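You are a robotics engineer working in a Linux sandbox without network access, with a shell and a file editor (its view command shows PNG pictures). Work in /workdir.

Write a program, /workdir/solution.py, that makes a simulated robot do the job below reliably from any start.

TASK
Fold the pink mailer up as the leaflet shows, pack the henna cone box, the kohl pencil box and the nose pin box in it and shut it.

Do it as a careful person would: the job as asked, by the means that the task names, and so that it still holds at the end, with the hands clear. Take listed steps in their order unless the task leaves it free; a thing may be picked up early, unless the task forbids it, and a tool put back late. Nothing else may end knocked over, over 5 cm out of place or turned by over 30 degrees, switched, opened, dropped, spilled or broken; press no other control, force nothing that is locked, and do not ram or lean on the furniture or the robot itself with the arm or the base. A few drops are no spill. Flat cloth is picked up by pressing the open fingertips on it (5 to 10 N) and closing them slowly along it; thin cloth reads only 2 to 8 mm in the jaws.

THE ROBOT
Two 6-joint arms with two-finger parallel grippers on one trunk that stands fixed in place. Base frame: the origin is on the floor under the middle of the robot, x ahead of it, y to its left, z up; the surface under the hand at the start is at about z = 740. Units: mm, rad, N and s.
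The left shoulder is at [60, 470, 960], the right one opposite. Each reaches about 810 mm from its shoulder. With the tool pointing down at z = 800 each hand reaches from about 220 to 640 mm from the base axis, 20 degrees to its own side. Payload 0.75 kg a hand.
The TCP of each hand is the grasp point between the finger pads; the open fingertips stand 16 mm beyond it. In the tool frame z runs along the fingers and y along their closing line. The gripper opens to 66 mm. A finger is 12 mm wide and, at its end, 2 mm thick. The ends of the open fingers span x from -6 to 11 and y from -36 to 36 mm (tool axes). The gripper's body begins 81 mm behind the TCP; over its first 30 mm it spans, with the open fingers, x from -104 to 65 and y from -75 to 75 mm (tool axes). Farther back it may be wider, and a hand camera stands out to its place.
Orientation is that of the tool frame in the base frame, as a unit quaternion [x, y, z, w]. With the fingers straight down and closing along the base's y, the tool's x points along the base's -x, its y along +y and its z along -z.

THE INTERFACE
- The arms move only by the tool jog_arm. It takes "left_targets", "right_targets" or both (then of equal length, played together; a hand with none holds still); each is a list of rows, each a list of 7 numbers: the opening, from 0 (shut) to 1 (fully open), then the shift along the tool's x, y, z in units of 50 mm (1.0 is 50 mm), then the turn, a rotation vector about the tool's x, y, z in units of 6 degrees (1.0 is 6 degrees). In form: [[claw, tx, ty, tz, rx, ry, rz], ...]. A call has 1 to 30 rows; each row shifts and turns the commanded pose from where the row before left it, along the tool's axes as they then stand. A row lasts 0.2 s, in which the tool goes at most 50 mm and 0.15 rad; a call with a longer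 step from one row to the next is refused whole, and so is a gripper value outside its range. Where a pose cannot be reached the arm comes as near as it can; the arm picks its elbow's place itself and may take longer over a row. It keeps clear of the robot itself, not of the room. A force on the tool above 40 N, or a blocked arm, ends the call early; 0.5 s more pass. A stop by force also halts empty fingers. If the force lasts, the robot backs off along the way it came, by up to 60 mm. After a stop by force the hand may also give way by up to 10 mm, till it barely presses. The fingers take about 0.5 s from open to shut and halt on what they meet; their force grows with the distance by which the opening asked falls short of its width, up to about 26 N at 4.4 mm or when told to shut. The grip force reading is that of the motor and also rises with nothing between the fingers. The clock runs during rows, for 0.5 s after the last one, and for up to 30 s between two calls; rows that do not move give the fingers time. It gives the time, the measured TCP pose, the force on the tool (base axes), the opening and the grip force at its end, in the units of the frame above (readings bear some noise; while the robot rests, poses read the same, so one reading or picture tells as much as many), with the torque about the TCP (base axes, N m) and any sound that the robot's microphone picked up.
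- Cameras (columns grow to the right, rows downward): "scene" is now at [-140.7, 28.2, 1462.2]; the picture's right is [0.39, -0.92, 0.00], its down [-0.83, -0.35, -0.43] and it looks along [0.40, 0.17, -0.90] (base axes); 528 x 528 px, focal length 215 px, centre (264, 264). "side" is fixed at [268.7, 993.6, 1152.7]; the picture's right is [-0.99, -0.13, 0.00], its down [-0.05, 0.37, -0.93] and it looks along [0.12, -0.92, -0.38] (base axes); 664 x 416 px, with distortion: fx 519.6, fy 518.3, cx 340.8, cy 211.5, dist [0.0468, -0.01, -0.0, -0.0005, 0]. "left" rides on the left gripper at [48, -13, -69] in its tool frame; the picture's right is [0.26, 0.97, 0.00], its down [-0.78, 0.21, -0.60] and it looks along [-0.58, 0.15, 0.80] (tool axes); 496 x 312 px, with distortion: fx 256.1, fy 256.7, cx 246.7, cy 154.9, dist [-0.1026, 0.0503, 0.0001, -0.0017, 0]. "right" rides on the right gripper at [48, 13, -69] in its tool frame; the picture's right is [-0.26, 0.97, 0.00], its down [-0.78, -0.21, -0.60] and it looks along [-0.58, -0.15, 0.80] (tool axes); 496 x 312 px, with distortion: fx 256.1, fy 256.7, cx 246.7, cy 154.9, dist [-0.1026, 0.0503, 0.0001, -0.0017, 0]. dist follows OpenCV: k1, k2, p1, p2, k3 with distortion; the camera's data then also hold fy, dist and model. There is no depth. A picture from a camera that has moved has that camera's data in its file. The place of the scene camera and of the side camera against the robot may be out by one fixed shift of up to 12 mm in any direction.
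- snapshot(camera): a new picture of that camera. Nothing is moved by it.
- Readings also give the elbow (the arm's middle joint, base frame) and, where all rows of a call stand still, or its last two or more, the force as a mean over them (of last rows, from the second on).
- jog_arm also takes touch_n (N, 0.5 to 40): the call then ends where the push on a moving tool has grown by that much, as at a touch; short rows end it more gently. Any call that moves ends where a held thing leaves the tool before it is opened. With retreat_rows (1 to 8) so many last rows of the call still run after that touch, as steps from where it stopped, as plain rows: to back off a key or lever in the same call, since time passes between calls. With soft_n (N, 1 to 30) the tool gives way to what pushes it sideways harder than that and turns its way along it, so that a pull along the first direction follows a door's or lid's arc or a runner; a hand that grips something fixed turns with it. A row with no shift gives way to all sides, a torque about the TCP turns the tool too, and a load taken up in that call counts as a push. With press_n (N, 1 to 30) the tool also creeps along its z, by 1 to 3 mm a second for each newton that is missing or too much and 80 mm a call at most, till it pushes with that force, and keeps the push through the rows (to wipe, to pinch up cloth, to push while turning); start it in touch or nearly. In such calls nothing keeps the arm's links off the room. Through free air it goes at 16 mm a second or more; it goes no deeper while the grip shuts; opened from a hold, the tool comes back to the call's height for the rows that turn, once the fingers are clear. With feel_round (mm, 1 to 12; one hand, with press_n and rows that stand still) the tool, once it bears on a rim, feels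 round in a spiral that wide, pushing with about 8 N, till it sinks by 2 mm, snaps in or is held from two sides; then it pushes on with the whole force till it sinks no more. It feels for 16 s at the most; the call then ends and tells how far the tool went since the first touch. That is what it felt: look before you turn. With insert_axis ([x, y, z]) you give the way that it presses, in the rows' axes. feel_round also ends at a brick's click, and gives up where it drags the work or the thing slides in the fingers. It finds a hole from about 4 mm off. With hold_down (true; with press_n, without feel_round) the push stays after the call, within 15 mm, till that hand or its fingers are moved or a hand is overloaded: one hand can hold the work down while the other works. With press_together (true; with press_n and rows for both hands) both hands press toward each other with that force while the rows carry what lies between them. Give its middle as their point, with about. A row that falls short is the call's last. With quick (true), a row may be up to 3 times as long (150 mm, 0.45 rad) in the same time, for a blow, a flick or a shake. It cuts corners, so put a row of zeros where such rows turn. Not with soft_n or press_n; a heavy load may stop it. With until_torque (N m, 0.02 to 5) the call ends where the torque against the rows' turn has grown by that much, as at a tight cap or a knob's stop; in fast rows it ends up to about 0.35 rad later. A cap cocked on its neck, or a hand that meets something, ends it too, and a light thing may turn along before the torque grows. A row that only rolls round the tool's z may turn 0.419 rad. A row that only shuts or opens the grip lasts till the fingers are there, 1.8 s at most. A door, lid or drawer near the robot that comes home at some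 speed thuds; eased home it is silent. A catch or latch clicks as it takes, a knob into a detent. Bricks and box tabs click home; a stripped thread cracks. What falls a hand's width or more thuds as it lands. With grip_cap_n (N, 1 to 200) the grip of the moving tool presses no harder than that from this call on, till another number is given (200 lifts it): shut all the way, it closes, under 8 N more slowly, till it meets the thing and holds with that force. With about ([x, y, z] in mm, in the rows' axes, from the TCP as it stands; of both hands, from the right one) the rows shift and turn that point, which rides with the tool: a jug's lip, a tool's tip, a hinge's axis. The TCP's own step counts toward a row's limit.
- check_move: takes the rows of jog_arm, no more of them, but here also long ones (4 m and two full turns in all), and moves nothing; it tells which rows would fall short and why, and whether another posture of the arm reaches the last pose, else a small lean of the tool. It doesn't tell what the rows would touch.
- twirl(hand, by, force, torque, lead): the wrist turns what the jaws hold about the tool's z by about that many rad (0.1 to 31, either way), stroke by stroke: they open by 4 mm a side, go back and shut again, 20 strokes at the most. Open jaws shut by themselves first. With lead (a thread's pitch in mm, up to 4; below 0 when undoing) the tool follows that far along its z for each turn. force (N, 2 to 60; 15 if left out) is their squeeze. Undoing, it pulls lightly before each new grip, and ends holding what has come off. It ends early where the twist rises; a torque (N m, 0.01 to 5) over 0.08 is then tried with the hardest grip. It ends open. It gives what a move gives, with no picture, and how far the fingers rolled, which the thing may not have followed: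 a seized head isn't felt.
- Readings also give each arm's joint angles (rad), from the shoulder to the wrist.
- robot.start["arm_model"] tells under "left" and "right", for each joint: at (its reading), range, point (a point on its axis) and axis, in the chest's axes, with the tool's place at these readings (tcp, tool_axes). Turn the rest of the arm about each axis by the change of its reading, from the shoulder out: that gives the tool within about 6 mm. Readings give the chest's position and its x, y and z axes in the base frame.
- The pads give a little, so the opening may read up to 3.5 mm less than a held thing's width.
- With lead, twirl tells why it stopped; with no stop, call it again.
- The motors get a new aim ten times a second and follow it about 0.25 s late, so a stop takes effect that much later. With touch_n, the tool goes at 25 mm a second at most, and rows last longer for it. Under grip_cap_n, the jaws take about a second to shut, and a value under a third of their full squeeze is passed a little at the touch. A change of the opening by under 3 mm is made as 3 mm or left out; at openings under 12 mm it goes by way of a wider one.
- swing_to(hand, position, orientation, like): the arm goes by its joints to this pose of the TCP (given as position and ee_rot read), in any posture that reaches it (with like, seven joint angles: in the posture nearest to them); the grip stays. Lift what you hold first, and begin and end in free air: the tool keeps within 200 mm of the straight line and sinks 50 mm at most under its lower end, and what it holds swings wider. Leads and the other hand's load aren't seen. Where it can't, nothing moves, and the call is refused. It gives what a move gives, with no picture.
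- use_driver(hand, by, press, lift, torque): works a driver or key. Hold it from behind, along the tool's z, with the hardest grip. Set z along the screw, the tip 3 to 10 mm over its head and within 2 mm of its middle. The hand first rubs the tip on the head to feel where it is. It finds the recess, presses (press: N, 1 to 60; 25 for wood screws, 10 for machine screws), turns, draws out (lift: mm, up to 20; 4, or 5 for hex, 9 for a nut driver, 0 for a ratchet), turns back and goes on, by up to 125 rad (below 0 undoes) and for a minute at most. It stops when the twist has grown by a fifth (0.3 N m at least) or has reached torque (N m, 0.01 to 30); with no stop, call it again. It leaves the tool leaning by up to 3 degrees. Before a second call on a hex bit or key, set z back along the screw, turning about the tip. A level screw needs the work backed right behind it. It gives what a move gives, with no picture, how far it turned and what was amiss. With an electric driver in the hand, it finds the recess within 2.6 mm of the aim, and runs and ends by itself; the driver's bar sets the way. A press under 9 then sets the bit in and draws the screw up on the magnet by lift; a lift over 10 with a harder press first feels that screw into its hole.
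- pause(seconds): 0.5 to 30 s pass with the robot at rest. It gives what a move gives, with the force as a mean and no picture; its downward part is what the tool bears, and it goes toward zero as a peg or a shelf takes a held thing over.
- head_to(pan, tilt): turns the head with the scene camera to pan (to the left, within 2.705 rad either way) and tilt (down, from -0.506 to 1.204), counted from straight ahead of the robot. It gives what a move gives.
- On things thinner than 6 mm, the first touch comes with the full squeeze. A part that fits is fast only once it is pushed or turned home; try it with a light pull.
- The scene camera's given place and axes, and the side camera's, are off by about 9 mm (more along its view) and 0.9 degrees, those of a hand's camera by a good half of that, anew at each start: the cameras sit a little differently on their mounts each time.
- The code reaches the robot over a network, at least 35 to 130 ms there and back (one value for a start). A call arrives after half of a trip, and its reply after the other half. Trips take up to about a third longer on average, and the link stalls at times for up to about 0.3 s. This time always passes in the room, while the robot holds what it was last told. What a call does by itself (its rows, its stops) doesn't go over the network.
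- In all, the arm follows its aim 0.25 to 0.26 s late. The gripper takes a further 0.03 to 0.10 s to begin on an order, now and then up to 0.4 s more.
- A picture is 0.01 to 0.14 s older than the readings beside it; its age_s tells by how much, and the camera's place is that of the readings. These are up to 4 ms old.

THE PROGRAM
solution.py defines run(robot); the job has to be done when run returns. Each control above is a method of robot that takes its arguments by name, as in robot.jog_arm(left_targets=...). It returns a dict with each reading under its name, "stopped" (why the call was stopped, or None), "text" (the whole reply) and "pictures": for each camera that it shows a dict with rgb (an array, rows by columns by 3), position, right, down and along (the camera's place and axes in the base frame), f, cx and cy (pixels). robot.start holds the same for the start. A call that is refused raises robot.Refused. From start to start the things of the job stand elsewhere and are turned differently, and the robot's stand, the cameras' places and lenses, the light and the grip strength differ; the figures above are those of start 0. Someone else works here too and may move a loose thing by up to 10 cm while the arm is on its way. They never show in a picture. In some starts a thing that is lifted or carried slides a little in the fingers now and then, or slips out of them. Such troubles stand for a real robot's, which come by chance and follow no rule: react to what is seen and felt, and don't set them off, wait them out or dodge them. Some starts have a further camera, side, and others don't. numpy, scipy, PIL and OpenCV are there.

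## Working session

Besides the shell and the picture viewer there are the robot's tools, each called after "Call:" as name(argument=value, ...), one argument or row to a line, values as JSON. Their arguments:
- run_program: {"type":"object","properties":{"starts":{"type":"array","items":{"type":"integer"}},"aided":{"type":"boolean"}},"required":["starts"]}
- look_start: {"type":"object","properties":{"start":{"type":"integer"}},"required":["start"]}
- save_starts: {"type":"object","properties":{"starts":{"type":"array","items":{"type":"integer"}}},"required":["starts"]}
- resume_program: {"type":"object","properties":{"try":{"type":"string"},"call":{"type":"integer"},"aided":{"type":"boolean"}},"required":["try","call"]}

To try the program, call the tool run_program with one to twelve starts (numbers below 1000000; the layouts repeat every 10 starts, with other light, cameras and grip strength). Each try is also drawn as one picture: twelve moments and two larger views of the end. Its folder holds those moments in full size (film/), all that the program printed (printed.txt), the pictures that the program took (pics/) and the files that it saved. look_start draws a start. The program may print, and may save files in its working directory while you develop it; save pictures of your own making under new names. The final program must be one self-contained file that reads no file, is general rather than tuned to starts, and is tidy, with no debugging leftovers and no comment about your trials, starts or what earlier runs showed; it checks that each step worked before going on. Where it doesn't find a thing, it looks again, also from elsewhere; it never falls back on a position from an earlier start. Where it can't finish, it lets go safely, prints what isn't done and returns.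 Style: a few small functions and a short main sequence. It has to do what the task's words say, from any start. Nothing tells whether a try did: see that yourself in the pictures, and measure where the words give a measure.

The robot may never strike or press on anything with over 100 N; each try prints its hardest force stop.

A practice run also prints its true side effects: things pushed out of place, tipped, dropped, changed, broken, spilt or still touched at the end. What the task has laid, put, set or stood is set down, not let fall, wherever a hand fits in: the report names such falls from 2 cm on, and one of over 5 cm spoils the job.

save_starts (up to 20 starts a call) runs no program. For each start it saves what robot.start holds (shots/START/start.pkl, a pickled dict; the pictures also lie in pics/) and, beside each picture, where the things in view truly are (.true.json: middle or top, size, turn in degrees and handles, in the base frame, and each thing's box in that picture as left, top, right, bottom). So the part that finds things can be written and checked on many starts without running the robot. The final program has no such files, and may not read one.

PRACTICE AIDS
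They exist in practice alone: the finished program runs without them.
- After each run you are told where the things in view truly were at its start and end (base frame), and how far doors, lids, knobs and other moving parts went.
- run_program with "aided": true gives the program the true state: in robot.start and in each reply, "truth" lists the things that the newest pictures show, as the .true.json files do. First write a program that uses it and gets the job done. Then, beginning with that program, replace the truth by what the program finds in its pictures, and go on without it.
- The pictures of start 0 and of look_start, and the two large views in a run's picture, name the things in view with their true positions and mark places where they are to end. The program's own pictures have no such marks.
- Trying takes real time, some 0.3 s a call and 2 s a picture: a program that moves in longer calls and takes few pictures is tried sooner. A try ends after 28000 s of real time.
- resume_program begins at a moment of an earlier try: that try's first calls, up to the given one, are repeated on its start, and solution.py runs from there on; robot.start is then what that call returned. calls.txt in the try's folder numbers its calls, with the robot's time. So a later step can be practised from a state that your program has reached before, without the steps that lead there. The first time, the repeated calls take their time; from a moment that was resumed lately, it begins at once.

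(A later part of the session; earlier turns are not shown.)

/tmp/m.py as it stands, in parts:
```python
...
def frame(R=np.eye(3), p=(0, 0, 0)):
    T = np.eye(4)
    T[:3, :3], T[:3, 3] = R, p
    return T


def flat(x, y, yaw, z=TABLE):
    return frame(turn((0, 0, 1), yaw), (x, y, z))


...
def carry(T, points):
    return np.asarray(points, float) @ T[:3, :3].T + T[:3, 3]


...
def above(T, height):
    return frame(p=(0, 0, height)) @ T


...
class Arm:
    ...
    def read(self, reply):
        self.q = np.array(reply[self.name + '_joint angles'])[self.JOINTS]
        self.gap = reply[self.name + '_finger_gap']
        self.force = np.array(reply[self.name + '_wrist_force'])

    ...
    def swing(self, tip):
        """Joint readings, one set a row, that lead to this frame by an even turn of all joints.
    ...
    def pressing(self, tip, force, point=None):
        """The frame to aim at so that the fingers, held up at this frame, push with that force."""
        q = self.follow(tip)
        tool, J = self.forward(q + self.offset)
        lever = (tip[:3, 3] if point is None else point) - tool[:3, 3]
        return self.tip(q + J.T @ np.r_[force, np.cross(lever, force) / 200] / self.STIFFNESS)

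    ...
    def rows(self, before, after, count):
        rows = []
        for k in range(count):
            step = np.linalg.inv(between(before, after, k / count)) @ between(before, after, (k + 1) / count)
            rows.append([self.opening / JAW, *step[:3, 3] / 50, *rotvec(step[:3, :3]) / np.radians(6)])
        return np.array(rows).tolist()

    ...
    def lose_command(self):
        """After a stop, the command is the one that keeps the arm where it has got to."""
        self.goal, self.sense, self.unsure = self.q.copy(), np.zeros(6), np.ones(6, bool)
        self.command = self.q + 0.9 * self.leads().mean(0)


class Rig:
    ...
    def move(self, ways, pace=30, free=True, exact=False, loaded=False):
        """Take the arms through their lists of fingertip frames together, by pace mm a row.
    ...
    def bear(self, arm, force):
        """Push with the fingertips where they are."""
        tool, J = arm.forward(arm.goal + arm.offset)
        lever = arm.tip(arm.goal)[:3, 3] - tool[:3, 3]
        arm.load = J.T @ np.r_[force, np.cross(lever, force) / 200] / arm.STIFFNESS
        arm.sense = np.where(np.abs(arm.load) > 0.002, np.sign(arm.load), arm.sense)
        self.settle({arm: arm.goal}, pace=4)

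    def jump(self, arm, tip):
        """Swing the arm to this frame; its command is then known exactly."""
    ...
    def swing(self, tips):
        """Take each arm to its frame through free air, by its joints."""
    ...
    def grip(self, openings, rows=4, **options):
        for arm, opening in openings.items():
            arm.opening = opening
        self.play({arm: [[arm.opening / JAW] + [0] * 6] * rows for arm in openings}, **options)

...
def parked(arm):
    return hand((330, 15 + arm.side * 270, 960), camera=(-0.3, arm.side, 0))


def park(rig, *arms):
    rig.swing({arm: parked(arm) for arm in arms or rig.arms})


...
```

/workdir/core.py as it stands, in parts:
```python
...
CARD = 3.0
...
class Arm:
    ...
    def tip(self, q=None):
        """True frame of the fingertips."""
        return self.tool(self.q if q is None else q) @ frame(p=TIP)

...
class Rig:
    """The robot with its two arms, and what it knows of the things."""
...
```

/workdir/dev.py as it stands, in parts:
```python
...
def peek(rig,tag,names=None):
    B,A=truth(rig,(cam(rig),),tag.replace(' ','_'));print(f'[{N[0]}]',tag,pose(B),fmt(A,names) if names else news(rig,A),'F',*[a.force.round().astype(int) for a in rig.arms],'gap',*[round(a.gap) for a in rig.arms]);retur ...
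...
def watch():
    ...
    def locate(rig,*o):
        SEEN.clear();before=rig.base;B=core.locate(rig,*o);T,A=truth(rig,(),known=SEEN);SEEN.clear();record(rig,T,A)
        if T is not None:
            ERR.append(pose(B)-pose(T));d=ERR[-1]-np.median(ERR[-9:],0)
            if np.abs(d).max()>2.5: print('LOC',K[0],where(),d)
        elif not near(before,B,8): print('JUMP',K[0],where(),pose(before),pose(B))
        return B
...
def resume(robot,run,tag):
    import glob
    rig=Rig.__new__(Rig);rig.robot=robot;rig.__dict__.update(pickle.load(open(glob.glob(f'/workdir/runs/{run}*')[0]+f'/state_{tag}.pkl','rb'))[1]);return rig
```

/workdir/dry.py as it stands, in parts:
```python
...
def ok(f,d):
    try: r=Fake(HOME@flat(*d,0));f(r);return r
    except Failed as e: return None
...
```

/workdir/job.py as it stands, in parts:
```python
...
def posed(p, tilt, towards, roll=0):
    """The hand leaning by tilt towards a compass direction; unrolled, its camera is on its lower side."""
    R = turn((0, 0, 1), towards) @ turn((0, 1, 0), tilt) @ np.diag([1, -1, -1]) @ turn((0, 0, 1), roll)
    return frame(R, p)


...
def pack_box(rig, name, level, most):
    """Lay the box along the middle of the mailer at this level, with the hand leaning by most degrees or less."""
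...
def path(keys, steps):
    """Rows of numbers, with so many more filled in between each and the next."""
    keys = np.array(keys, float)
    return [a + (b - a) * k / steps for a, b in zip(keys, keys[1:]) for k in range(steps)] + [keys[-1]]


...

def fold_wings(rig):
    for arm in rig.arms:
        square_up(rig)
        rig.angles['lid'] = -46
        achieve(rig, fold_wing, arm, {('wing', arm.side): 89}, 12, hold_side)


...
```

```bash
cd /workdir && cat > solution.py <<'E'
import sys; sys.path.insert(0,'/workdir')
import dev, job, pickle, glob
from job import *
NM='Lo Lt Li front back'
def run(robot):
    dev.watch()
    rig=dev.resume(robot,'095_start87','left')
    rig.base=flat(355,15,0);rig.clicked=False
    for arm in rig.arms: arm.read(robot.start)
    L,R=rig.arms
    load=L.load.copy();L.lose_command();L.command=L.command+0.8*load;L.unsure[:]=False
    rig.jump(R,above(R.tip(),5));rig.reply=robot.start
    job.locate(rig);rig.peek('start',names=NM)
    arm,other,s=R,L,1
    wall = carry(np.linalg.inv(rig.base), other.tip()[:3, 3])[1]
    def at(beyond, w):
        return rig.base @ posed((15, wall + s * beyond, w), 68, -90 * s, -96 * s)
    rig.swing({arm: at(-75, 150)})
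    rig.move({arm: [at(-35, 88), at(11, 80)]}, pace=10, exact=True)
    rig.move({arm: [at(11, 68)]}, pace=3, free=False)
    rig.grip({other: 0}, rows=2, grip_cap_n=10)
    for force in (20, 28, 34):
        rig.bear(arm, force * np.array([0.13, 0.22 * s, -1]));rig.peek(f'f{force}',names=NM)
    for k in range(2):
        robot.pause(seconds=5);rig.peek('wait',names=NM)
    here=L.tip();p=carry(np.linalg.inv(rig.base),here[:3,3])
    to=lambda u,w:frame(here[:3,:3],carry(rig.base,(u,p[1],w)))
    for k in range(2):
        rig.move({L:[L.pressing(to(-10,35),(3,0,12))]},pace=4,free=False);rig.peek('up',names=NM)
        for w in (32,28,24):
            rig.move({L:[L.pressing(to(-10,w),(0,0,-13))]},pace=4,free=False);rig.peek(f'down{w} {rig.clicked}',names=NM)
E
```

```text
(no output)
```

Call:
resume_program(
  try="094_start87",
  call=578,
  aided=true,
)

```text
start 87: the program ran to its end; ended at 984 s after 37 calls; force stops 0; side effects: eid box left side is still touched; eid box left inner is still touched; eid box front is still touched; eid box left roll is still touched; picture: runs/097_start87/film.png
truly, at the start (base frame, mm): pink mailer middle [291.0, 118.0, 741.0], turned -97.0 degrees; henna cone box middle [363.0, 471.0, 749.0], turned -127.0 degrees; pink mailer inside top [295.0, 117.0, 743.0], turned -97.0 degrees; kohl pencil box middle [346.0, -159.0, 748.0], turned -115.0 degrees; nose pin box middle [580.0, -182.0, 749.0], turned -66.0 degrees; pink mailer right back ear middle [363.0, -12.0, 741.0], turned to 0.0 degrees (shut 90.0, open 0.0); pink mailer right wall top middle [271.0, -46.0, 741.0], turned to 0.0 degrees (shut 90.0, open 0.0); pink mailer right outer wall middle [275.0, -11.0, 741.0], turned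 to -0.0 degrees (shut 90.0, open 0.0); pink mailer right inner wall middle [267.0, -80.0, 741.0], turned to 0.0 degrees (shut 90.0, open 0.0); pink mailer right lid wing middle [451.0, -13.0, 741.0], turned to 0.0 degrees (shut 90.0, open 0.0); pink mailer back wall middle [379.0, 107.0, 741.0], turned to -0.0 degrees (shut 90.0, open 0.0); pink mailer right front ear middle [191.0, 9.0, 741.0], turned to -0.0 degrees (shut 90.0, open 0.0); pink mailer left outer wall middle [307.0, 247.0, 741.0], turned to -0.0 degrees (shut 90.0, open 0.0); pink mailer left back ear middle [392.0, 226.0, 741.0], turned to 0.0 degrees (shut 90.0, open 0.0); pink mailer lid middle [464.0, 97.0, 741.0], turned to -0.0 degrees (shut 90.0, open 0.0); pink mailer left wall top middle [311.0, 281.0, 741.0], turned to 0.0 degrees (shut 90.0, open 0.0)
truly, at the end (base frame, mm): pink mailer middle [365.0, 14.0, 741.0], turned -90.0 degrees; henna cone box middle [363.0, 471.0, 749.0], turned -127.0 degrees; pink mailer inside top [369.0, 14.0, 743.0], turned -90.0 degrees; kohl pencil box middle [270.0, -324.0, 748.0], turned -91.0 degrees; nose pin box middle [522.0, -267.0, 749.0], turned 180.0 degrees; pink mailer left wall top middle [365.0, 108.0, 804.0], turned to 93.2 degrees (shut 90.0, open 0.0); pink mailer left front ear middle [332.0, 109.0, 773.0], turned to 90.0 degrees (shut 90.0, open 0.0); pink mailer left outer wall middle [365.0, 112.0, 773.0], turned to 90.4 degrees (shut 90.0, open 0.0); pink mailer left inner wall middle [365.0, 105.0, 773.0], turned to 87.2 degrees (shut 90.0, open 0.0); pink mailer left lid wing middle [476.0, 123.0, 830.0], turned to 0.2 degrees (shut 90.0, open 0.0); pink mailer front wall middle [306.0, 14.0, 773.0], turned to 86.7 degrees (shut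 90.0, open 0.0); pink mailer back wall middle [424.0, 13.0, 773.0], turned to 85.0 degrees (shut 90.0, open 0.0); pink mailer lid middle [475.0, 13.0, 830.0], turned to -56.9 degrees (shut 90.0, open 0.0); pink mailer right back ear middle [398.0, -82.0, 774.0], turned to 88.5 degrees (shut 90.0, open 0.0); pink mailer right front ear middle [330.0, -85.0, 773.0], turned to 81.3 degrees (shut 90.0, open 0.0); pink mailer tuck flap middle [548.0, 12.0, 869.0], turned to -0.0 degrees (shut 90.0, open 0.0)
truly, parts that move: pink mailer right back ear turns from 90 (shut) to 0 (open) degrees: 0 at the start, 0 to 88.5 on the way, 88.5 at the end; pink mailer right wall top turns from 90 (shut) to 0 (open) degrees: 0 at the start, 0 to 0 on the way, 0 at the end; pink mailer right outer wall turns from 90 (shut) to 0 (open) degrees: -0 at the start, -0 to -0 on the way, -0 at the end; pink mailer right inner wall turns from 90 (shut) to 0 (open) degrees: 0 at the start, 0 to 0 on the way, 0 at the end; pink mailer right lid wing turns from 90 (shut) to 0 (open) degrees: 0 at the start, 0 to 0.1 on the way, 0.1 at the end; pink mailer back wall turns from 90 (shut) to 0 (open) degrees: -0 at the start, -0 to 85 on the way, 85 at the end; pink mailer right front ear turns from 90 (shut) to 0 (open) degrees: -0 at the start, -0 to 81.3 on the way, 81.3 at the end; pink mailer left outer wall turns from 90 (shut) to 0 (open) degrees: -0 at the start, -0 to 90.4 on the way, 90.4 at the end
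```

```bash
cd /workdir && d=$(ls -d runs/097*); cat $d/log.txt | cut -c1-200; cut -c1-170 $d/trace.txt
```

```text
[1] start [364.5  13.4  -0.3] Li=110 Lo=90 Lt=71 front=82 back=82 F [ 2 -2 15] [ 0 -2  1] gap 8 0
[2] f20 [364.5  13.7  -0.3] Lt=70 Li=110 Lo=90 front=82 back=82 F [ 5 -5  8] [ 3  8 20] gap 9 0
[3] f28 [364.5  13.7  -0.3] Lt=71 Li=109 Lo=90 front=82 back=82 F [ 6 -7  8] [ 3  8 27] gap 9 0
[4] f34 [364.6  13.7  -0.3] Lt=72 Li=108 Lo=90 front=82 back=83 F [ 6 -6  7] [ 2  9 30] gap 9 0
[5] wait [364.5  13.7  -0.3] Lt=72 Li=108 Lo=90 front=82 back=83 F [ 6 -6  7] [ 2  9 30] gap 9 0
[6] wait [364.5  13.7  -0.3] Lt=73 Li=108 Lo=90 front=83 back=83 F [ 6 -6  7] [ 2  9 30] gap 9 0
[7] up [364.5  13.7  -0.3] Lt=79 Li=101 Lo=90 front=83 back=83 F [-6 -2 -8] [ 3  8 31] gap 9 0
[8] down32 True [364.5  13.7  -0.3] Lt=89 Li=91 Lo=90 front=86 back=84 F [ 2 -7 11] [ 2 10 27] gap 9 0
[9] down28 True [364.4  13.7  -0.3] Lt=90 Li=90 Lo=90 front=86 back=84 F [-3 -2 17] [ 3  9 28] gap 9 0
[10] down24 True [364.4  13.7  -0.3] Lt=90 Li=90 Lo=90 front=86 back=84 F [-7  6 22] [ 2  8 28] gap 9 0
[11] up [364.6  13.7  -0.3] Lt=92 Li=89 Lo=90 front=86 back=85 F [-6 -4 -9] [ 3  8 27] gap 9 0
[12] down32 True [364.6  13.7  -0.3] Lt=93 Lo=90 Li=87 front=87 back=85 F [ 3 -8 12] [ 3  9 27] gap 9 0
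[13] down28 True [364.5  13.7  -0.4] Lt=93 Lo=90 Li=87 front=87 back=85 F [ 0 -3 14] [ 3  9 26] gap 9 0
[14] down24 True [364.5  13.7  -0.4] Lt=93 Lo=90 Li=87 front=87 back=85 F [-6  7 20] [ 3  8 27] gap 9 0
941.4  r -16 96 22 F2,-3,16 g8 | 20 21 153 F-3,-2,1 g0 |   
945.0  r -16 96 22 F1,-3,15 g8 | 19 106 79 F-3,-5,3 g0 |   
945.8  r -16 96 22 F2,-2,16 g8 | 15 106 77 F3,5,-3 g0 |   
946.6  r -16 96 22 F2,-2,15 g8 | 14 107 78 F3,3,-3 g0 |   
949.0  r -16 96 22 F2,-3,15 g8 | 16 108 71 F-6,-6,5 g0 |   
949.9  l -16 96 22 F3,-2,14 g9 | 17 109 72 F-3,-4,4 g0 |   
953.1  r -16 96 22 F5,-5,8 g9 | 17 109 72 F3,8,20 g0 |   
954.6  r -16 96 22 F6,-7,8 g9 | 16 109 72 F3,8,27 g0 |   
956.0  r -16 96 22 F6,-6,7 g9 | 16 109 71 F2,9,30 g0 |   
970.7  l -16 96 24 F-6,-2,-8 g9 | 16 109 71 F3,8,31 g0 |   
974.0  l -15 96 24 F2,-7,11 g9 | 16 108 69 F2,10,27 g0 |  CLICK 
974.9  l -15 96 24 F-3,-2,17 g9 | 16 108 69 F3,9,28 g0 |   
975.7  l -15 96 23 F-7,6,22 g9 | 17 107 68 F2,8,28 g0 |   
979.0  l -14 96 25 F-6,-4,-9 g9 | 16 107 68 F3,8,27 g0 |   
982.3  l -15 96 24 F3,-8,12 g9 | 16 107 68 F3,9,27 g0 |   
983.2  l -14 96 24 F-0,-3,14 g9 | 16 107 68 F3,9,26 g0 |   
984.0  l -14 96 23 F-6,7,20 g9 | 17 107 68 F3,8,27 g0 |   
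```

```bash
cd /workdir; cat dry.py; sed -n 1,22p boxes.py; grep -n "def lies_at" -A16 boxes.py
cat > solution.py <<'E'
import sys; sys.path.insert(0,'/workdir')
import dev, job, pickle, glob
from job import *
def run(robot):
    dev.watch()
    rig=dev.resume(robot,'095_start80','fold_wings')
    jog=Rig.jog
    def j(rig,rows,**o):
        r=jog(rig,rows,**o);t=rig.reply['text']
        print(rig.reply['clock'],{a.name[0]:len(v) for a,v in rows.items()},((rig.left.goal-rig.left.q)*1000).round(),'|',t[:t.index('clock')][:400].replace('\n',' '),file=open('text.txt','a'));return r
    Rig.jog=j
    for arm in rig.arms: rig.jump(arm,above(parked(arm),20))
    park(rig)
    pack_box(rig,'henna cone box',CARD,12)
E
```

```text
from clear import *
import job,types,sys,copy
class Fake(Rig):
    def __init__(s,base):
        Rig.__init__(s,types.SimpleNamespace(start=_st_,pause=lambda **k:0));s.base=base;s.log=[]
        for a in s.arms: a.goal=a.q=a.command=a.solve(parked(a),a.zero,anew=1)
        s.fitted={**BOX,'flap':0,'lid':-55,('wing',1):0,('wing',-1):0}
    def step(s,rows,goals,pace=48):
        for a,q in goals.items(): a.goal=q;rows.setdefault(a,[]).append(0)
        s.log.append([(a.goal,a.opening) for a in s.arms])
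    def play(s,rows,**k):
        s.clicked=True
        for a in s.arms: a.q=a.goal;a.gap=max(a.opening,8);a.force=np.array([0,0,36.])
    def peek(s,*a,**k): pass
    mark=peek
import clear;_st_=clear._st
job.locate=lambda rig,*o:rig.base;job.stands=lambda *a:True;job.print=lambda *a:0
def held(h,side):
    def f(r):
        with h(r,r.arms[side]): pass
    return f
def wing(k,lid):
    def f(r): r.fitted['lid']=lid;fold_wing(r,r.arms[k])
    return f
S={'kink':kink_front,'pinF':lambda r:pin(r,r.right,posed((50,-30,3),40,-80,180),26,90),'front':lambda r:fold_front(r,r.left),
 'pinR':lambda r:pin(r,r.right,posed((50,-45,3),25,-60,180)),'pinL':lambda r:pin(r,r.left,posed((50,45,3),25,60,180)),
 'straighten':lambda r:straighten_front(r,r.left),'raise_back':raise_back,'bend':lambda r:bend_lid_back(r,r.right),'square':square_up}
for k,n in enumerate('LR'):
    for f in (fold_front_ear,fold_back_ear,crease_side): S[f.__name__+n]=lambda r,f=f,k=k:f(r,r.arms[k])
    S['close+latch'+n]=lambda r,k=k:(close_side(r,r.arms[k]),latch_side(r,r.arms[k]))
    for lid in (-60,-44): S[f'wing{n}{lid}']=wing(k,lid)
for f in (raise_lid,crease_flap,lower_lid,tuck_flap): S[f.__name__]=lambda r,f=f:f(r,r.left)
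def ok(f,d):
    try: r=Fake(HOME@flat(*d,0));f(r);return r
    except Failed as e: return None
if __name__=='__main__':
    for n,f in S.items():
        if sys.argv[1:] and not any(a in n for a in sys.argv[1:]): continue
        bad=[]
        for sx,sy,sw in itertools.product((-1,1),repeat=3):
            if not ok(f,(20*sx,20*sy,8*sw)):
                lim=max([t for t in (0,0.25,0.5,0.75) if ok(f,np.array((20*sx,20*sy,8*sw))*t)],default=-1);bad.append(''.join('-+'[s>0] for s in (sx,sy,sw))+f':{lim}')
        print(n,*bad,flush=True)
from core import *

# name: size, and the least and the most of its hue, saturation and brightness against the table
BOXES = {'henna cone box': ((125, 40, 18), (110, 0.3, 0.2), (168, 1, 9)),
         'kohl pencil box': ((130, 28, 16), (218, 0.4, 0.2), (252, 1, 9)),
         'nose pin box': ((55, 45, 18), (33, 0.4, 0.5), (68, 1, 9))}


def corners(size):
    return np.array(list(itertools.product((-0.5, 0.5), (-0.5, 0.5), (0, 1)))) * size


def kernel(size):
    return cv2.getStructuringElement(cv2.MORPH_ELLIPSE, (size, size))


def colour_blobs(picture, name):
    """The pixels of each patch in the colour of a box."""
    _, least, most = BOXES[name]
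    mask = cv2.inRange(picture.hsv, least, most) & (picture.hsv[..., 1] * picture.hsv[..., 2] > 0.14)
    mask = mask & (cv2.blur(np.float32(mask), (3, 3)) > 0.3)
    count, labels = cv2.connectedComponents(cv2.dilate(mask, kernel(5)))
53:def lies_at(picture, name, box):
54-    """Whether the colour of this box shows at its place, and does not reach out beyond it."""
55-    size, shares = BOXES[name][0], []
56-    for blob in colour_blobs(picture, name):
57-        points = [carry(np.linalg.inv(box), picture.on_level(blob, box[2, 3] + z)) for z in (0, 6, 12, size[2])]
58-        inside = np.all(np.abs(points)[..., :2] < np.add(size[:2], 20) / 2, axis=2).any(0)
59-        shares += list(inside) if inside.any() else []
60-    print('lies', name, len(shares), np.mean(shares or [0]).round(2))  # dbg
61-    return len(shares) > 500 and np.mean(shares) > 0.93
```

Call:
resume_program(
  try="094_start80",
  call=942,
  aided=true,
)

```text
start 80: the program ran to its end; ended at 1842 s after 100 calls; force stops 0; side effects: none; picture: runs/098_start80/film.png
truly, at the start (base frame, mm): pink mailer middle [354.0, 168.0, 741.0], turned -71.0 degrees; henna cone box middle [319.0, 473.0, 749.0], turned 151.0 degrees; pink mailer inside top [357.0, 169.0, 743.0], turned -71.0 degrees; kohl pencil box middle [429.0, -138.0, 748.0], turned -61.0 degrees; nose pin box middle [543.0, -104.0, 749.0], turned -55.0 degrees; pink mailer left back ear middle [397.0, 309.0, 741.0], turned to 0.0 degrees (shut 90.0, open 0.0); pink mailer left wall top middle [301.0, 324.0, 741.0], turned to 0.0 degrees (shut 90.0, open 0.0); pink mailer left outer wall middle [312.0, 291.0, 741.0], turned to -0.0 degrees (shut 90.0, open 0.0); pink mailer left inner wall middle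 [290.0, 357.0, 741.0], turned to 0.0 degrees (shut 90.0, open 0.0); pink mailer left lid wing middle [484.0, 328.0, 741.0], turned to 0.0 degrees (shut 90.0, open 0.0); pink mailer back wall middle [437.0, 196.0, 741.0], turned to -0.0 degrees (shut 90.0, open 0.0); pink mailer left front ear middle [233.0, 254.0, 741.0], turned to -0.0 degrees (shut 90.0, open 0.0); pink mailer lid middle [519.0, 224.0, 741.0], turned to -0.0 degrees (shut 90.0, open 0.0); pink mailer right front ear middle [310.0, 27.0, 741.0], turned to -0.0 degrees (shut 90.0, open 0.0); pink mailer right inner wall middle [417.0, -21.0, 741.0], turned to 0.0 degrees (shut 90.0, open 0.0); pink mailer right wall top middle [406.0, 12.0, 741.0], turned to 0.0 degrees (shut 90.0, open 0.0)
truly, at the end (base frame, mm): pink mailer middle [362.0, 21.0, 741.0], turned -90.0 degrees; henna cone box middle [353.0, 29.0, 752.0], turned -90.0 degrees; pink mailer inside top [366.0, 21.0, 743.0], turned -90.0 degrees; kohl pencil box middle [538.0, -260.0, 748.0], turned 1.0 degrees; nose pin box middle [274.0, -292.0, 749.0], turned -178.0 degrees; pink mailer left wall top middle [361.0, 116.0, 804.0], turned to 90.9 degrees (shut 90.0, open 0.0); pink mailer left lid wing middle [453.0, 108.0, 853.0], turned to 89.8 degrees (shut 90.0, open 0.0); pink mailer front wall middle [305.0, 20.0, 773.0], turned to 89.0 degrees (shut 90.0, open 0.0); pink mailer left front ear middle [329.0, 116.0, 772.0], turned to 89.5 degrees (shut 90.0, open 0.0); pink mailer left inner wall middle [361.0, 112.0, 773.0], turned to 88.5 degrees (shut 90.0, open 0.0); pink mailer left outer wall middle [361.0, 119.0, 773.0], turned to 89.6 degrees (shut 90.0, open 0.0); pink mailer lid middle [465.0, 21.0, 833.0], turned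 to -57.9 degrees (shut 90.0, open 0.0); pink mailer left back ear middle [393.0, 116.0, 772.0], turned to 89.5 degrees (shut 90.0, open 0.0); pink mailer back wall middle [418.0, 21.0, 773.0], turned to 89.8 degrees (shut 90.0, open 0.0); pink mailer right wall top middle [362.0, -75.0, 804.0], turned to 91.6 degrees (shut 90.0, open 0.0); pink mailer right lid wing middle [454.0, -65.0, 853.0], turned to 91.7 degrees (shut 90.0, open 0.0)
truly, parts that move: pink mailer left back ear turns from 90 (shut) to 0 (open) degrees: 0 at the start, 0 to 156.4 on the way, 89.5 at the end; pink mailer left wall top turns from 90 (shut) to 0 (open) degrees: 0 at the start, -3.9 to 93.2 on the way, 90.9 at the end; pink mailer left outer wall turns from 90 (shut) to 0 (open) degrees: -0 at the start, -0 to 92.5 on the way, 89.6 at the end; pink mailer left inner wall turns from 90 (shut) to 0 (open) degrees: 0 at the start, 0 to 138.9 on the way, 88.5 at the end; pink mailer left lid wing turns from 90 (shut) to 0 (open) degrees: 0 at the start, 0 to 155.4 on the way, 89.8 at the end; pink mailer back wall turns from 90 (shut) to 0 (open) degrees: -0 at the start, -0 to 89.8 on the way, 89.8 at the end; pink mailer left front ear turns from 90 (shut) to 0 (open) degrees: -0 at the start, -21.6 to 144.2 on the way, 89.5 at the end; pink mailer lid turns from 90 (shut) to 0 (open) degrees: -0 at the start, -97.8 to -0 on the way, -57.9 at the end
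```

```bash
cd /workdir && d=$(ls -d runs/098*); cat $d/log.txt | cut -c1-200; cut -c1-300 $d/text.txt; cut -c1-75 $d/trace.txt
```

```text
spot henna cone box 1.7@[252.3 505.6]
spot henna cone box 3.3@[254.3 505.5]
box henna [254.3 505.5 152.7] err [ 0.3 -3.5] 2 tilt 0
lies henna cone box 10340 1.0
grip 0.3 [ 0.  0. -1.]
spot henna cone box 3.4@[254.4 505.2]
box henna [254.4 505.2 152.7] err [ 0.4 -3.8] 2 tilt 0
lies henna cone box 10681 1.0
grip 0.0 [ 0.  0. -1.]
spot henna cone box 3.2@[254.1 505.2]
box henna [254.1 505.2 152.6] err [ 0.1 -3.8] 2 tilt 0
lies henna cone box 10117 1.0
grip 0.0 [ 0.  0. -1.]
spot henna cone box 3.8@[257.2 505.9]
box henna [257.2 505.9 -28.9] err [ 3.2 -3.1] 0 tilt 0
lies henna cone box 12332 1.0
grip 39.4 [ 0.  0. -1.]
spot henna cone box 3.2@[356.7  32. ]
box henna [356.7  32.   93.9] err [3.7 3. ] 4 tilt 0
1673.5 {'l': 1, 'r': 1} [-9.  8. -0. -7. -0. -7.] | 
1674.4 {'l': 1, 'r': 1} [-9.  8. -0. -7. -0. -7.] | 
1676.4 {'l': 1} [-12.   8.  -0.  -5.  -0. -10.] | 
1677.2 {'r': 1} [-12.   8.  -0.  -5.  -0. -10.] | 
1679.9 {'l': 10} [-23.   5.   2.  -8.  -4. -13.] | 
1680.9 {'l': 1} [-22.   5.   0.  -6.  -4. -15.] | 
1681.7 {'r': 1} [-22.   5.   0.  -6.  -4. -15.] | 
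1683.4 {'l': 5} [-26.  -2.   3.  -4.  -0. -22.] | 
1688.4 {'l': 21} [-8. 14. -2. -8. -2.  0.] | 
1689.8 {'l': 4} [-12.   2.   6. -10.   0.  -5.] | 
1690.7 {'l': 1} [-7. -3.  0. -7.  5.  2.] | 
1691.5 {'l': 1} [-1. -3. -5.  7.  2. -5.] | 
1692.7 {'l': 2} [ 0. -3. -5.  7.  2. -5.] | 
1694.0 {'l': 6} [ -15.  112.    3.    9. -114.  -15.] | 
1699.2 {'l': 3} [-15.  22.   3.   9. -23. -15.] | 
1701.2 {'l': 7} [-14.  10.  23.   7. -13.  -9.] | 
1707.9 {'l': 30, 'r': 30} [  337.   104.  -286.    -1.   185. -1405.] | 
1713.3 {'l': 24, 'r': 24} [-16.   1.   7.  -6.  -8.  -3.] | 
1715.5 {'l': 1} [ -4.  -5.  14.  -6. -17.   4.] | 
1716.4 {'r': 1} [ -4.  -5.  14.  -6. -17.   4.] | 
1720.0 {'l': 14} [-11.   2.   3.  10. -21. -11.] | 
1725.0 {'l': 21} [  2.  12.  -5.  -3. -19.   4.] | 
1726.5 {'l': 4} [  8.  25. -10.   6. -23.  -4.] | 
1727.3 {'l': 1} [ 8. -6.  2.  4.  0.  3.] | 
1728.2 {'l': 1} [-5. -6. -3.  4.  0. -6.] | 
1729.3 {'l': 2} [-5. -6. -7. -0.  2. -8.] | 
1730.2 {'l': 5} [  -5.  133.    1.   -3. -145.   -2.] | 
1735.4 {'l': 3} [ -5.  27.   1.   0. -26.  -5.] | 
1737.5 {'l': 7} [ -5.  35.  17.   4. -24. -10.] | 
1744.1 {'l': 30, 'r': 30} [  344.   118.  -291.     3.   185. -1415.] | 
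1749.7 {'l': 24, 'r': 24} [-14.   8.   9.   5. -17. -19.] | 
1751.8 {'l': 1} [ -3.   8.   9.   5. -17.   1.] | 
1752.7 {'r': 1} [ -3.   8.   9.   5. -17.   1.] | 
1756.1 {'l': 14} [ 13.  13.  12.   8. -18.  17.] | 
1761.1 {'l': 21} [ 11.  21.   4.  -3. -20.   8.] | 
1762.6 {'l': 4} [ 14.  27.   5.  -3. -30.  16.] | 
1763.4 {'l': 1} [14.  1. -7. -3.  9. 15.] | 
1764.3 {'l': 1} [ -3.  -3.   1.  11.   7. -15.] | 
1765.4 {'l': 2} [ -3.  -3.   1.  11.   7. -15.] | 
1766.7 {'l': 6} [  14.  127.    1.    0. -126.   12.] | 
1771.7 {'l': 3} [ 14.  24.  -1.   0. -23.  12.] | 
1773.8 {'l': 7} [ 11.  18.  17.   6. -24.   2.] | 
1780.4 {'l': 30, 'r': 30} [  353.   104.  -298.     5.   187. -1403.] | 
1785.8 {'l': 24, 'r': 24} [ -2.  -5.   2.  -4. -14.  -1.] | 
1787.9 {'l': 1} [ -0.  -5.   4.  -4. -14.   6.] | 
1788.7 {'r': 1} [ -0.  -5.   4.  -4. -14.   6.] | 
1792.3 {'l': 14} [  4.  12.   6.  10. -21.  -2.] | 
1794.5 {'l': 7} [  8.  15.   7.  11. -21.  -5.] | 
1795.9 {'l': 4} [ 10.  15.  -9.  23. -18. -16.] | 
1796.8 {'l': 1} [ 6. -6. -3.  4. 12.  7.] | 
1797.6 {'l': 1} [ 1. -2.  2. -3. -0.  5.] | 
1798.7 {'l': 2} [ 1. -2.  5. -3. -2.  3.] | 
1800.9 {'l': 7} [ 11.  15. -14.  24.  -7. -15.] | 
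1803.9 {'l': 3} [ 11.   8. -16.  27.  -2. -18.] | 
1806.2 {'l': 8} [ 13.  10.   2.  -5. -17.  17.] | 
1811.8 {'l': 25} [ -2.  -4.  -9. -17.  -1.  -2.] | 
1814.9 {'l': 12} [ -4.  -6. -29. -15.  16.  -5.] | 
1817.1 {'l': 3} [ -9.  -8. -20. -13.  18.  -6.] | 
1818.0 {'l': 1} [ 3.  1.  1. -2.  7.  6.] | 
1818.8 {'l': 1} [3. 6. 3. 3. 0. 1.] | 
1821.4 {'l': 10} [ -6.   2. -40.  -9.  21. -13.] | 
1822.3 {'l': 1} [ -6.  -5. -28.  -9.  12.   1.] | 
1823.1 {'l': 1} [ -0.   8. -12.   5.   9.   1.] | 
1826.0 {'l': 11} [ -7.  10. -35.  -9.  25.  -4.] | 
1827.4 {'l': 3} [ -7.   6. -35.  -9.  25.  -3.] | 
1830.2 {'l': 11} [ -7.   7. -22.  -8.  12.   1.] | 
1836.3 {'l': 27, 'r': 27} [-9. -8.  2. -5. -0. -7.] | 
1838.3 {'l': 1} [-7. -6. -0. -3. -0. -3.] | 
1839.1 {'r': 1} [-7. -6. -0. -3. -0. -3.] | 
1841.8 {'l': 10} [ -2.   1. -17. -16.   9.  -6.] | 
1673.5  lr -41 258 223 F4,-3,0 g30 | -27 -276 219 F4,4,1 g66 |   
1674.4 pack_box:211 lr -41 258 223 F5,-2,2 g30 | -27 -276 219 F4,4,1 g66 | 
1676.4 find_box.look_at:37 l -37 263 223 F4,-2,2 g66 | -36 -271 219 F4,4,1 
1677.2 find_box.look_at:38 r -37 263 223 F4,-3,1 g66 | -36 -271 219 F4,4,0 
1679.9 find_box.look_at:39 l -93 442 172 F4,-1,1 g66 | -36 -271 219 F3,3,1 
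1680.9 find_box.look_at:37 l -94 442 171 F4,-1,0 g66 | -36 -271 219 F3,4,1 
1681.7 find_box.look_at:38 r -94 442 171 F4,-1,-0 g66 | -36 -271 219 F4,4,0
1683.4 find_box.look_at:39 l -160 474 170 F3,0,0 g66 | -36 -271 219 F5,3,1 
1688.4 put_in.take:90 l -109 485 108 F1,-1,2 g66 | -36 -271 219 F4,4,1 g66 
1689.8 put_in.take:91 l -106 485 35 F1,0,2 g66 | -36 -271 219 F4,3,0 g66 | 
1690.7 put_in.take:91 l -109 486 33 F0,-0,2 g66 | -36 -271 219 F3,3,2 g66 |
1691.5 put_in.take:91 l -112 488 32 F3,0,-3 g66 | -36 -271 219 F4,3,1 g66 |
1692.7 put_in.take:93 l -112 488 32 F3,0,-4 g66 | -36 -271 219 F3,3,0 g66 |
1694.0 put_in.take:94 l -110 486 28 F-1,0,3 g66 | -36 -271 219 F4,4,1 g66 |
left hand out of reach, approached as far as the arm can: row 3 (row 3: the
right_position: [333.2, -245.8, 974.1]
right_ee_ro
1699.2 put_in.take:95 l -110 486 28 F-1,-1,1 g0 | -36 -271 219 F3,4,1 g66 |
1701.2 put_in.take:98 l -102 487 113 F-0,1,-3 g0 | -36 -271 219 F4,4,-0 g66
1707.9 pack_box:211 lr -39 376 172 F-3,1,-1 g0 | -36 -271 219 F4,3,0 g66 | 
1713.3 pack_box:211 lr -38 262 222 F-3,3,-2 g0 | -36 -271 219 F3,3,1 g66 | 
1715.5 find_box.look_at:37 l -38 261 222 F-3,3,-0 g66 | -35 -271 219 F4,3,1
1716.4 find_box.look_at:38 r -38 261 222 F-2,3,-1 g66 | -35 -271 219 F3,3,1
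1720.0 find_box.look_at:39 l -164 478 171 F4,-0,1 g66 | -35 -271 219 F5,3,0
1725.0 put_in.take:90 l -116 486 107 F0,-0,3 g66 | -35 -271 219 F4,3,1 g66 
1726.5 put_in.take:91 l -116 488 37 F0,-0,2 g66 | -35 -271 219 F4,4,0 g66 |
1727.3 put_in.take:91 l -111 489 33 F-3,-0,2 g66 | -35 -271 219 F4,4,1 g66 
1728.2 put_in.take:91 l -113 486 32 F4,1,-2 g66 | -35 -271 219 F4,3,0 g66 |
1729.3 put_in.take:93 l -114 486 31 F4,1,-3 g66 | -35 -271 219 F3,4,-0 g66 
1730.2 put_in.take:94 l -114 485 31 F4,0,-1 g66 | -35 -271 219 F3,4,0 g66 |
left hand out of reach, approached as far as the arm can: row 1 (row 1: the
right_position: [333.1, -245.9, 974.1]
right_ee_
1735.4 put_in.take:95 l -114 486 31 F5,1,-1 g0 | -35 -271 219 F4,5,0 g66 | 
1737.5 put_in.take:98 l -105 488 116 F1,0,-4 g0 | -35 -271 219 F4,4,1 g66 |
1744.1 pack_box:211 lr -40 379 175 F-3,1,-1 g0 | -35 -271 219 F4,4,1 g66 | 
1749.7 pack_box:211 lr -38 265 225 F-3,2,-0 g0 | -35 -271 219 F3,3,1 g66 | 
1751.8 find_box.look_at:37 l -38 265 225 F-3,2,-1 g66 | -35 -271 219 F4,4,0
1752.7 find_box.look_at:38 r -38 265 225 F-2,2,-1 g66 | -35 -271 219 F4,4,-
1756.1 find_box.look_at:39 l -160 482 175 F4,-0,1 g66 | -35 -271 219 F4,4,1
1761.1 put_in.take:90 l -112 489 110 F-0,0,3 g66 | -35 -271 219 F4,3,1 g66 
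1762.6 put_in.take:91 l -111 490 39 F1,-0,2 g66 | -35 -271 219 F4,4,-0 g66 
1763.4 put_in.take:91 l -113 489 33 F1,0,2 g66 | -35 -271 219 F3,4,2 g66 | 
1764.3 put_in.take:91 l -110 488 33 F-4,-1,1 g66 | -35 -271 219 F4,3,0 g66 
1765.4 put_in.take:93 l -110 488 33 F-4,-0,0 g66 | -35 -271 219 F4,4,-1 g66
1766.7 put_in.take:94 l -113 490 30 F-0,0,2 g66 | -35 -271 219 F3,3,1 g66 |
left hand out of reach, approached as far as the arm can: row 3 (row 3: the
right_position: [333.1, -245.9, 974.1]
right_ee_ro
1771.7 put_in.take:95 l -113 489 30 F0,-0,1 g0 | -35 -271 219 F3,3,0 g66 | 
1773.8 put_in.take:98 l -108 491 113 F-0,0,-4 g0 | -35 -271 219 F3,3,1 g66 
1780.4 pack_box:211 lr -42 382 169 F-4,1,-1 g0 | -35 -271 219 F3,3,1 g66 | 
1785.8 pack_box:211 lr -38 267 219 F-4,3,-1 g0 | -35 -271 219 F5,3,1 g66 | 
1787.9 find_box.look_at:37 l -37 267 219 F-4,1,-2 g66 | -36 -271 219 F3,3,2
1788.7 find_box.look_at:38 r -37 267 219 F-3,2,-2 g66 | -36 -271 219 F3,3,0
1792.3 find_box.look_at:39 l -162 481 173 F4,-0,0 g66 | -36 -271 219 F3,3,2
1794.5 put_in.take:90 l -108 492 110 F-4,1,-0 g66 | -36 -271 219 F4,3,1 g66
1795.9 put_in.take:91 l -113 492 35 F2,1,2 g66 | -36 -271 219 F4,2,-0 g66 |
1796.8 put_in.take:91 l -107 490 32 F-4,-0,2 g66 | -36 -271 219 F3,4,0 g66 
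1797.6 put_in.take:91 l -107 488 33 F-1,-0,-4 g66 | -36 -271 219 F3,3,1 g66
1798.7 put_in.take:93 l -106 489 34 F-1,0,-4 g66 | -36 -271 219 F3,4,1 g66 
1800.9 put_in.take:94 l -113 491 7 F1,-0,3 g66 | -36 -271 219 F4,3,0 g66 | 
1803.9 put_in.take:95 l -114 491 6 F1,1,2 g39 | -36 -271 219 F3,3,0 g66 |  
1806.2 put_in.take:98 l -109 490 108 F-0,1,-4 g39 | -36 -271 219 F3,3,0 g66
1811.8 pack_box.put_in:200 l -31 235 102 F-4,3,0 g39 | -36 -271 219 F4,4,0 
1814.9 pack_box.put_in:201 l -18 2 94 F-4,6,-0 g39 | -36 -271 219 F3,4,0 g6
1817.1 pack_box.put_in:203 l -8 -1 71 F-5,5,0 g39 | -35 -271 219 F4,3,1 g66
1818.0 pack_box.put_in:203 l 2 -1 81 F2,-1,-2 g39 | -35 -271 219 F3,3,1 g66
1818.8 pack_box.put_in:203 l 3 -0 85 F-1,2,-3 g39 | -35 -271 219 F3,4,-0 g6
1821.4 put_in.set_down:106 l -9 5 9 F-0,1,4 g40 | -35 -271 219 F4,3,2 g66 |
1822.3 put_in.set_down:106 l -9 4 8 F-4,7,1 g39 | -35 -271 219 F4,2,1 g66 |
1823.1 put_in.set_down:106 l 0 1 20 F0,0,-3 g39 | -35 -271 219 F4,3,1 g66 |
1826.0 put_in.set_down:107 l -7 1 5 F-1,1,8 g40 | -35 -271 219 F4,4,1 g66 |
1827.4 put_in.set_down:109 l -8 1 3 F-2,3,10 g48 | -35 -271 219 F3,3,0 g66 
1830.2 put_in.set_down:110 l -6 -1 106 F-0,-1,-3 g48 | -35 -271 219 F4,3,1 
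1836.3 pack_box:211 lr -37 264 218 F4,-3,-0 g48 | -35 -271 219 F3,3,1 g66 |
1838.3 find_box.look_at:37 l -35 264 218 F3,-3,1 g66 | -31 -271 219 F3,3,1 
1839.1 find_box.look_at:38 r -35 264 218 F5,-2,1 g66 | -31 -271 219 F4,4,1 
1841.8 find_box.look_at:39 l -30 41 169 F-4,6,-2 g66 | -31 -271 219 F3,3,0 
```

```bash
cd /workdir && cp sol_094.py solution.py; grep -h "out of reach" runs/098*/trace.txt | cut -c1-200; grep -h "out of reach" runs/0[789]*/trace.txt | sed 's/.*(row [0-9]*: //' | cut -c1-90 | sort | uniq -c | sort -rn | head -8; grep -E "take:9[14]|set_down:10[67]" runs/095_start80/trace.txt | awk '{print $1,$2,$3,($3=="r")?$10" "$11" "$12:$4" "$5" "$6}' | paste - - - - | cut -c1-220; cat clear.py | head -30
python - <<'E'
from dry import *
import dry
for yaw in (-30,-20,-12,-6,0,6,12,20,30):
    print(yaw,[''.join('.X'[not ok(square_up,(dx,dy,yaw))] for dx in range(-110,111,20)) for dy in (-100,-50,0,50,100)],flush=True)
E
```

```text
left hand out of reach, approached as far as the arm can: row 3 (row 3: the arm would meet the robot's body; short by 5.0 mm and 0.0 rad)
left hand out of reach, approached as far as the arm can: row 1 (row 1: the arm would meet the robot's body; short by 7.0 mm and 0.017 rad)
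left hand out of reach, approached as far as the arm can: row 3 (row 3: the arm would meet the robot's body; short by 3.0 mm and 0.0 rad)
      2 the arm would meet the robot's body; short by 5.0 mm and 0.0 rad)
      1 the arm would meet the robot's body; short by 7.0 mm and 0.017 rad)
      1 the arm would meet the robot's body; short by 3.0 mm and 0.0 rad)
      1 the arm would meet the robot's body; short by 10.0 mm and 0.0 rad)
      1 the arm can't take that pose from this posture; short by 0.0 mm and 0.052 rad)
86.1 put_aside.take:91 r -28 -314 35	87.0 put_aside.take:91 r -29 -315 30	87.8 put_aside.take:91 r -26 -317 32	91.4 put_aside.take:94 r -27 -317 5
103.3 put_aside.set_down:106 r 42 -467 15	104.1 put_aside.set_down:106 r 40 -469 12	105.0 put_aside.set_down:106 r 43 -468 15	107.2 put_aside.set_down:107 r 44 -467 5
133.0 put_aside.take:91 r 92 -316 34	133.9 put_aside.take:91 r 91 -317 33	134.8 put_aside.take:91 r 91 -317 32	156.0 put_aside.take:91 r 35 -310 34
158.8 put_aside.take:94 r 33 -310 5	171.6 put_aside.set_down:106 r -223 -410 18	172.5 put_aside.set_down:106 r -224 -411 15	173.7 put_aside.set_down:107 r -222 -411 9
1531.5 put_in.take:91 l -44 452 36	1532.4 put_in.take:91 l -51 451 31	1533.4 put_in.take:91 l -46 447 34	1536.7 put_in.take:94 l -46 450 6
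1554.3 put_in.set_down:106 l -5 2 15	1555.2 put_in.set_down:106 l -3 2 12	1556.1 put_in.set_down:106 l -2 0 18	1558.7 put_in.set_down:107 l -5 3 9
1583.3 put_in.take:91 r 187 -286 32	1584.2 put_in.take:91 r 187 -287 31	1585.0 put_in.take:91 r 190 -282 35	1588.9 put_in.take:94 r 187 -285 4
1606.7 put_in.set_down:106 r -2 -4 32	1607.5 put_in.set_down:106 r 0 -3 28	1608.5 put_in.set_down:106 r -1 -4 31	1610.8 put_in.set_down:107 r -2 -6 21
1638.3 put_in.take:91 r -77 -314 33	1639.2 put_in.take:91 r -80 -315 31	1640.1 put_in.take:91 r -78 -313 33	1643.4 put_in.take:94 r -78 -313 6
1659.0 put_in.set_down:106 r -1 -4 46	1659.9 put_in.set_down:106 r 0 1 51	1660.8 put_in.set_down:106 r 0 2 56	1663.4 put_in.set_down:107 r -2 -2 41
from dev import *
from scipy.spatial import cKDTree
def _box(x,y,z,n=6):
    g=[np.linspace(a,b,max(2,int(abs(b-a)/n)+1)) for a,b in (x,y,z)]
    P=np.stack(np.meshgrid(*g,indexing='ij'),-1);m=np.zeros(P.shape[:3],bool);m[[0,-1]]=m[:,[0,-1]]=m[:,:,[0,-1]]=True
    return P[m]
import functools
@functools.cache
def hand_points(gap,side=1):
    out={}
    for s,n in ((1,'+'),(-1,'-')):
        f=[]
        for d in np.r_[0:70:2.5]:
            for x in np.linspace(-4.6-0.358*min(d,62),5+0.208*min(d,62),3+int(d/8)):
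                for y in (0,1+0.41*min(d,58)): f.append((x,s*(gap/2+y),-d))
        f=np.array(f);out['tip'+n]=f[f[:,2]>-9];out['fin'+n]=np.r_[f[f[:,2]<=-9],_box((-22,18),(s*gap/2,s*(gap/2+25)),(-88,-70))]
    out['rail']=_box((-22,16),(-76,76),(-113,-89))
    out['cam']=_box((20,61),(-13*side-12,-13*side+12),(-110,-87))
    out['d405']=_box((-119,-25),(-22,22),(-155,-112),9)
    out['body']=_box((-32,22),(-22,22),(-235,-113),9)
    return out
def panel_dist(P,name,A):
    T=folded(name,A);Q=carry(np.linalg.inv(T),P);poly=np.array(PANELS[name][3],float)
    a,b=poly,np.roll(poly,-1,0);d=b-a
    t=np.clip(((Q[:,None,:2]-a)*d).sum(2)/(d*d).sum(1),0,1);e=np.linalg.norm(Q[:,None,:2]-a-t[...,None]*d,axis=2).min(1)
    cr=d[:,0]*(Q[:,None,1]-a[:,1])-d[:,1]*(Q[:,None,0]-a[:,0]);ins=(cr>=0).all(1)|(cr<=0).all(1)
    return np.hypot(np.where(ins,0,e),np.maximum(np.abs(Q[:,2]-1.5)-1.5,0))
from job import *
_st=pickle.load(open('/workdir/shots/16/start.pkl','rb'))
ARMS={1:Arm('left',_st),-1:Arm('right',_st)}
-30 ['XXXXXXXXXXXX', 'XXXXXXXXXXXX', 'XXXXXXXXXXXX', 'XXXXXXXXXXXX', 'XXXXXXXXXXXX']
-20 ['XXXXXXXXX..X', 'XXXXXXXXX...', 'XXXXXXXX....', 'XXXXXXX.....', 'XXXXXXX.....']
-12 ['XXXXXXX.....', 'XXXXXX......', 'XXXXX.......', 'XXXX........', 'XXX.........']
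-6 ['XXXXX.......', 'XXXXX.......', 'XXXX........', 'XX..........', 'XX..........']
0 ['XXXX........', 'XXX.........', 'XX..........', 'XXX.........', 'XXXX........']
6 ['XX..........', 'XXX.........', 'XXXX........', 'XXXXX.......', 'XXXXXX......']
12 ['XXXX........', 'XXXXX.......', 'XXXXXX......', 'XXXXXXX.....', 'XXXXXXX.....']
20 ['XXXXXXX.....', 'XXXXXXXX....', 'XXXXXXXX....', 'XXXXXXXXX...', 'XXXXXXXXX.XX']
30 ['XXXXXXXXXXXX', 'XXXXXXXXXXXX', 'XXXXXXXXXXXX', 'XXXXXXXXXXXX', 'XXXXXXXXXXXX']
```

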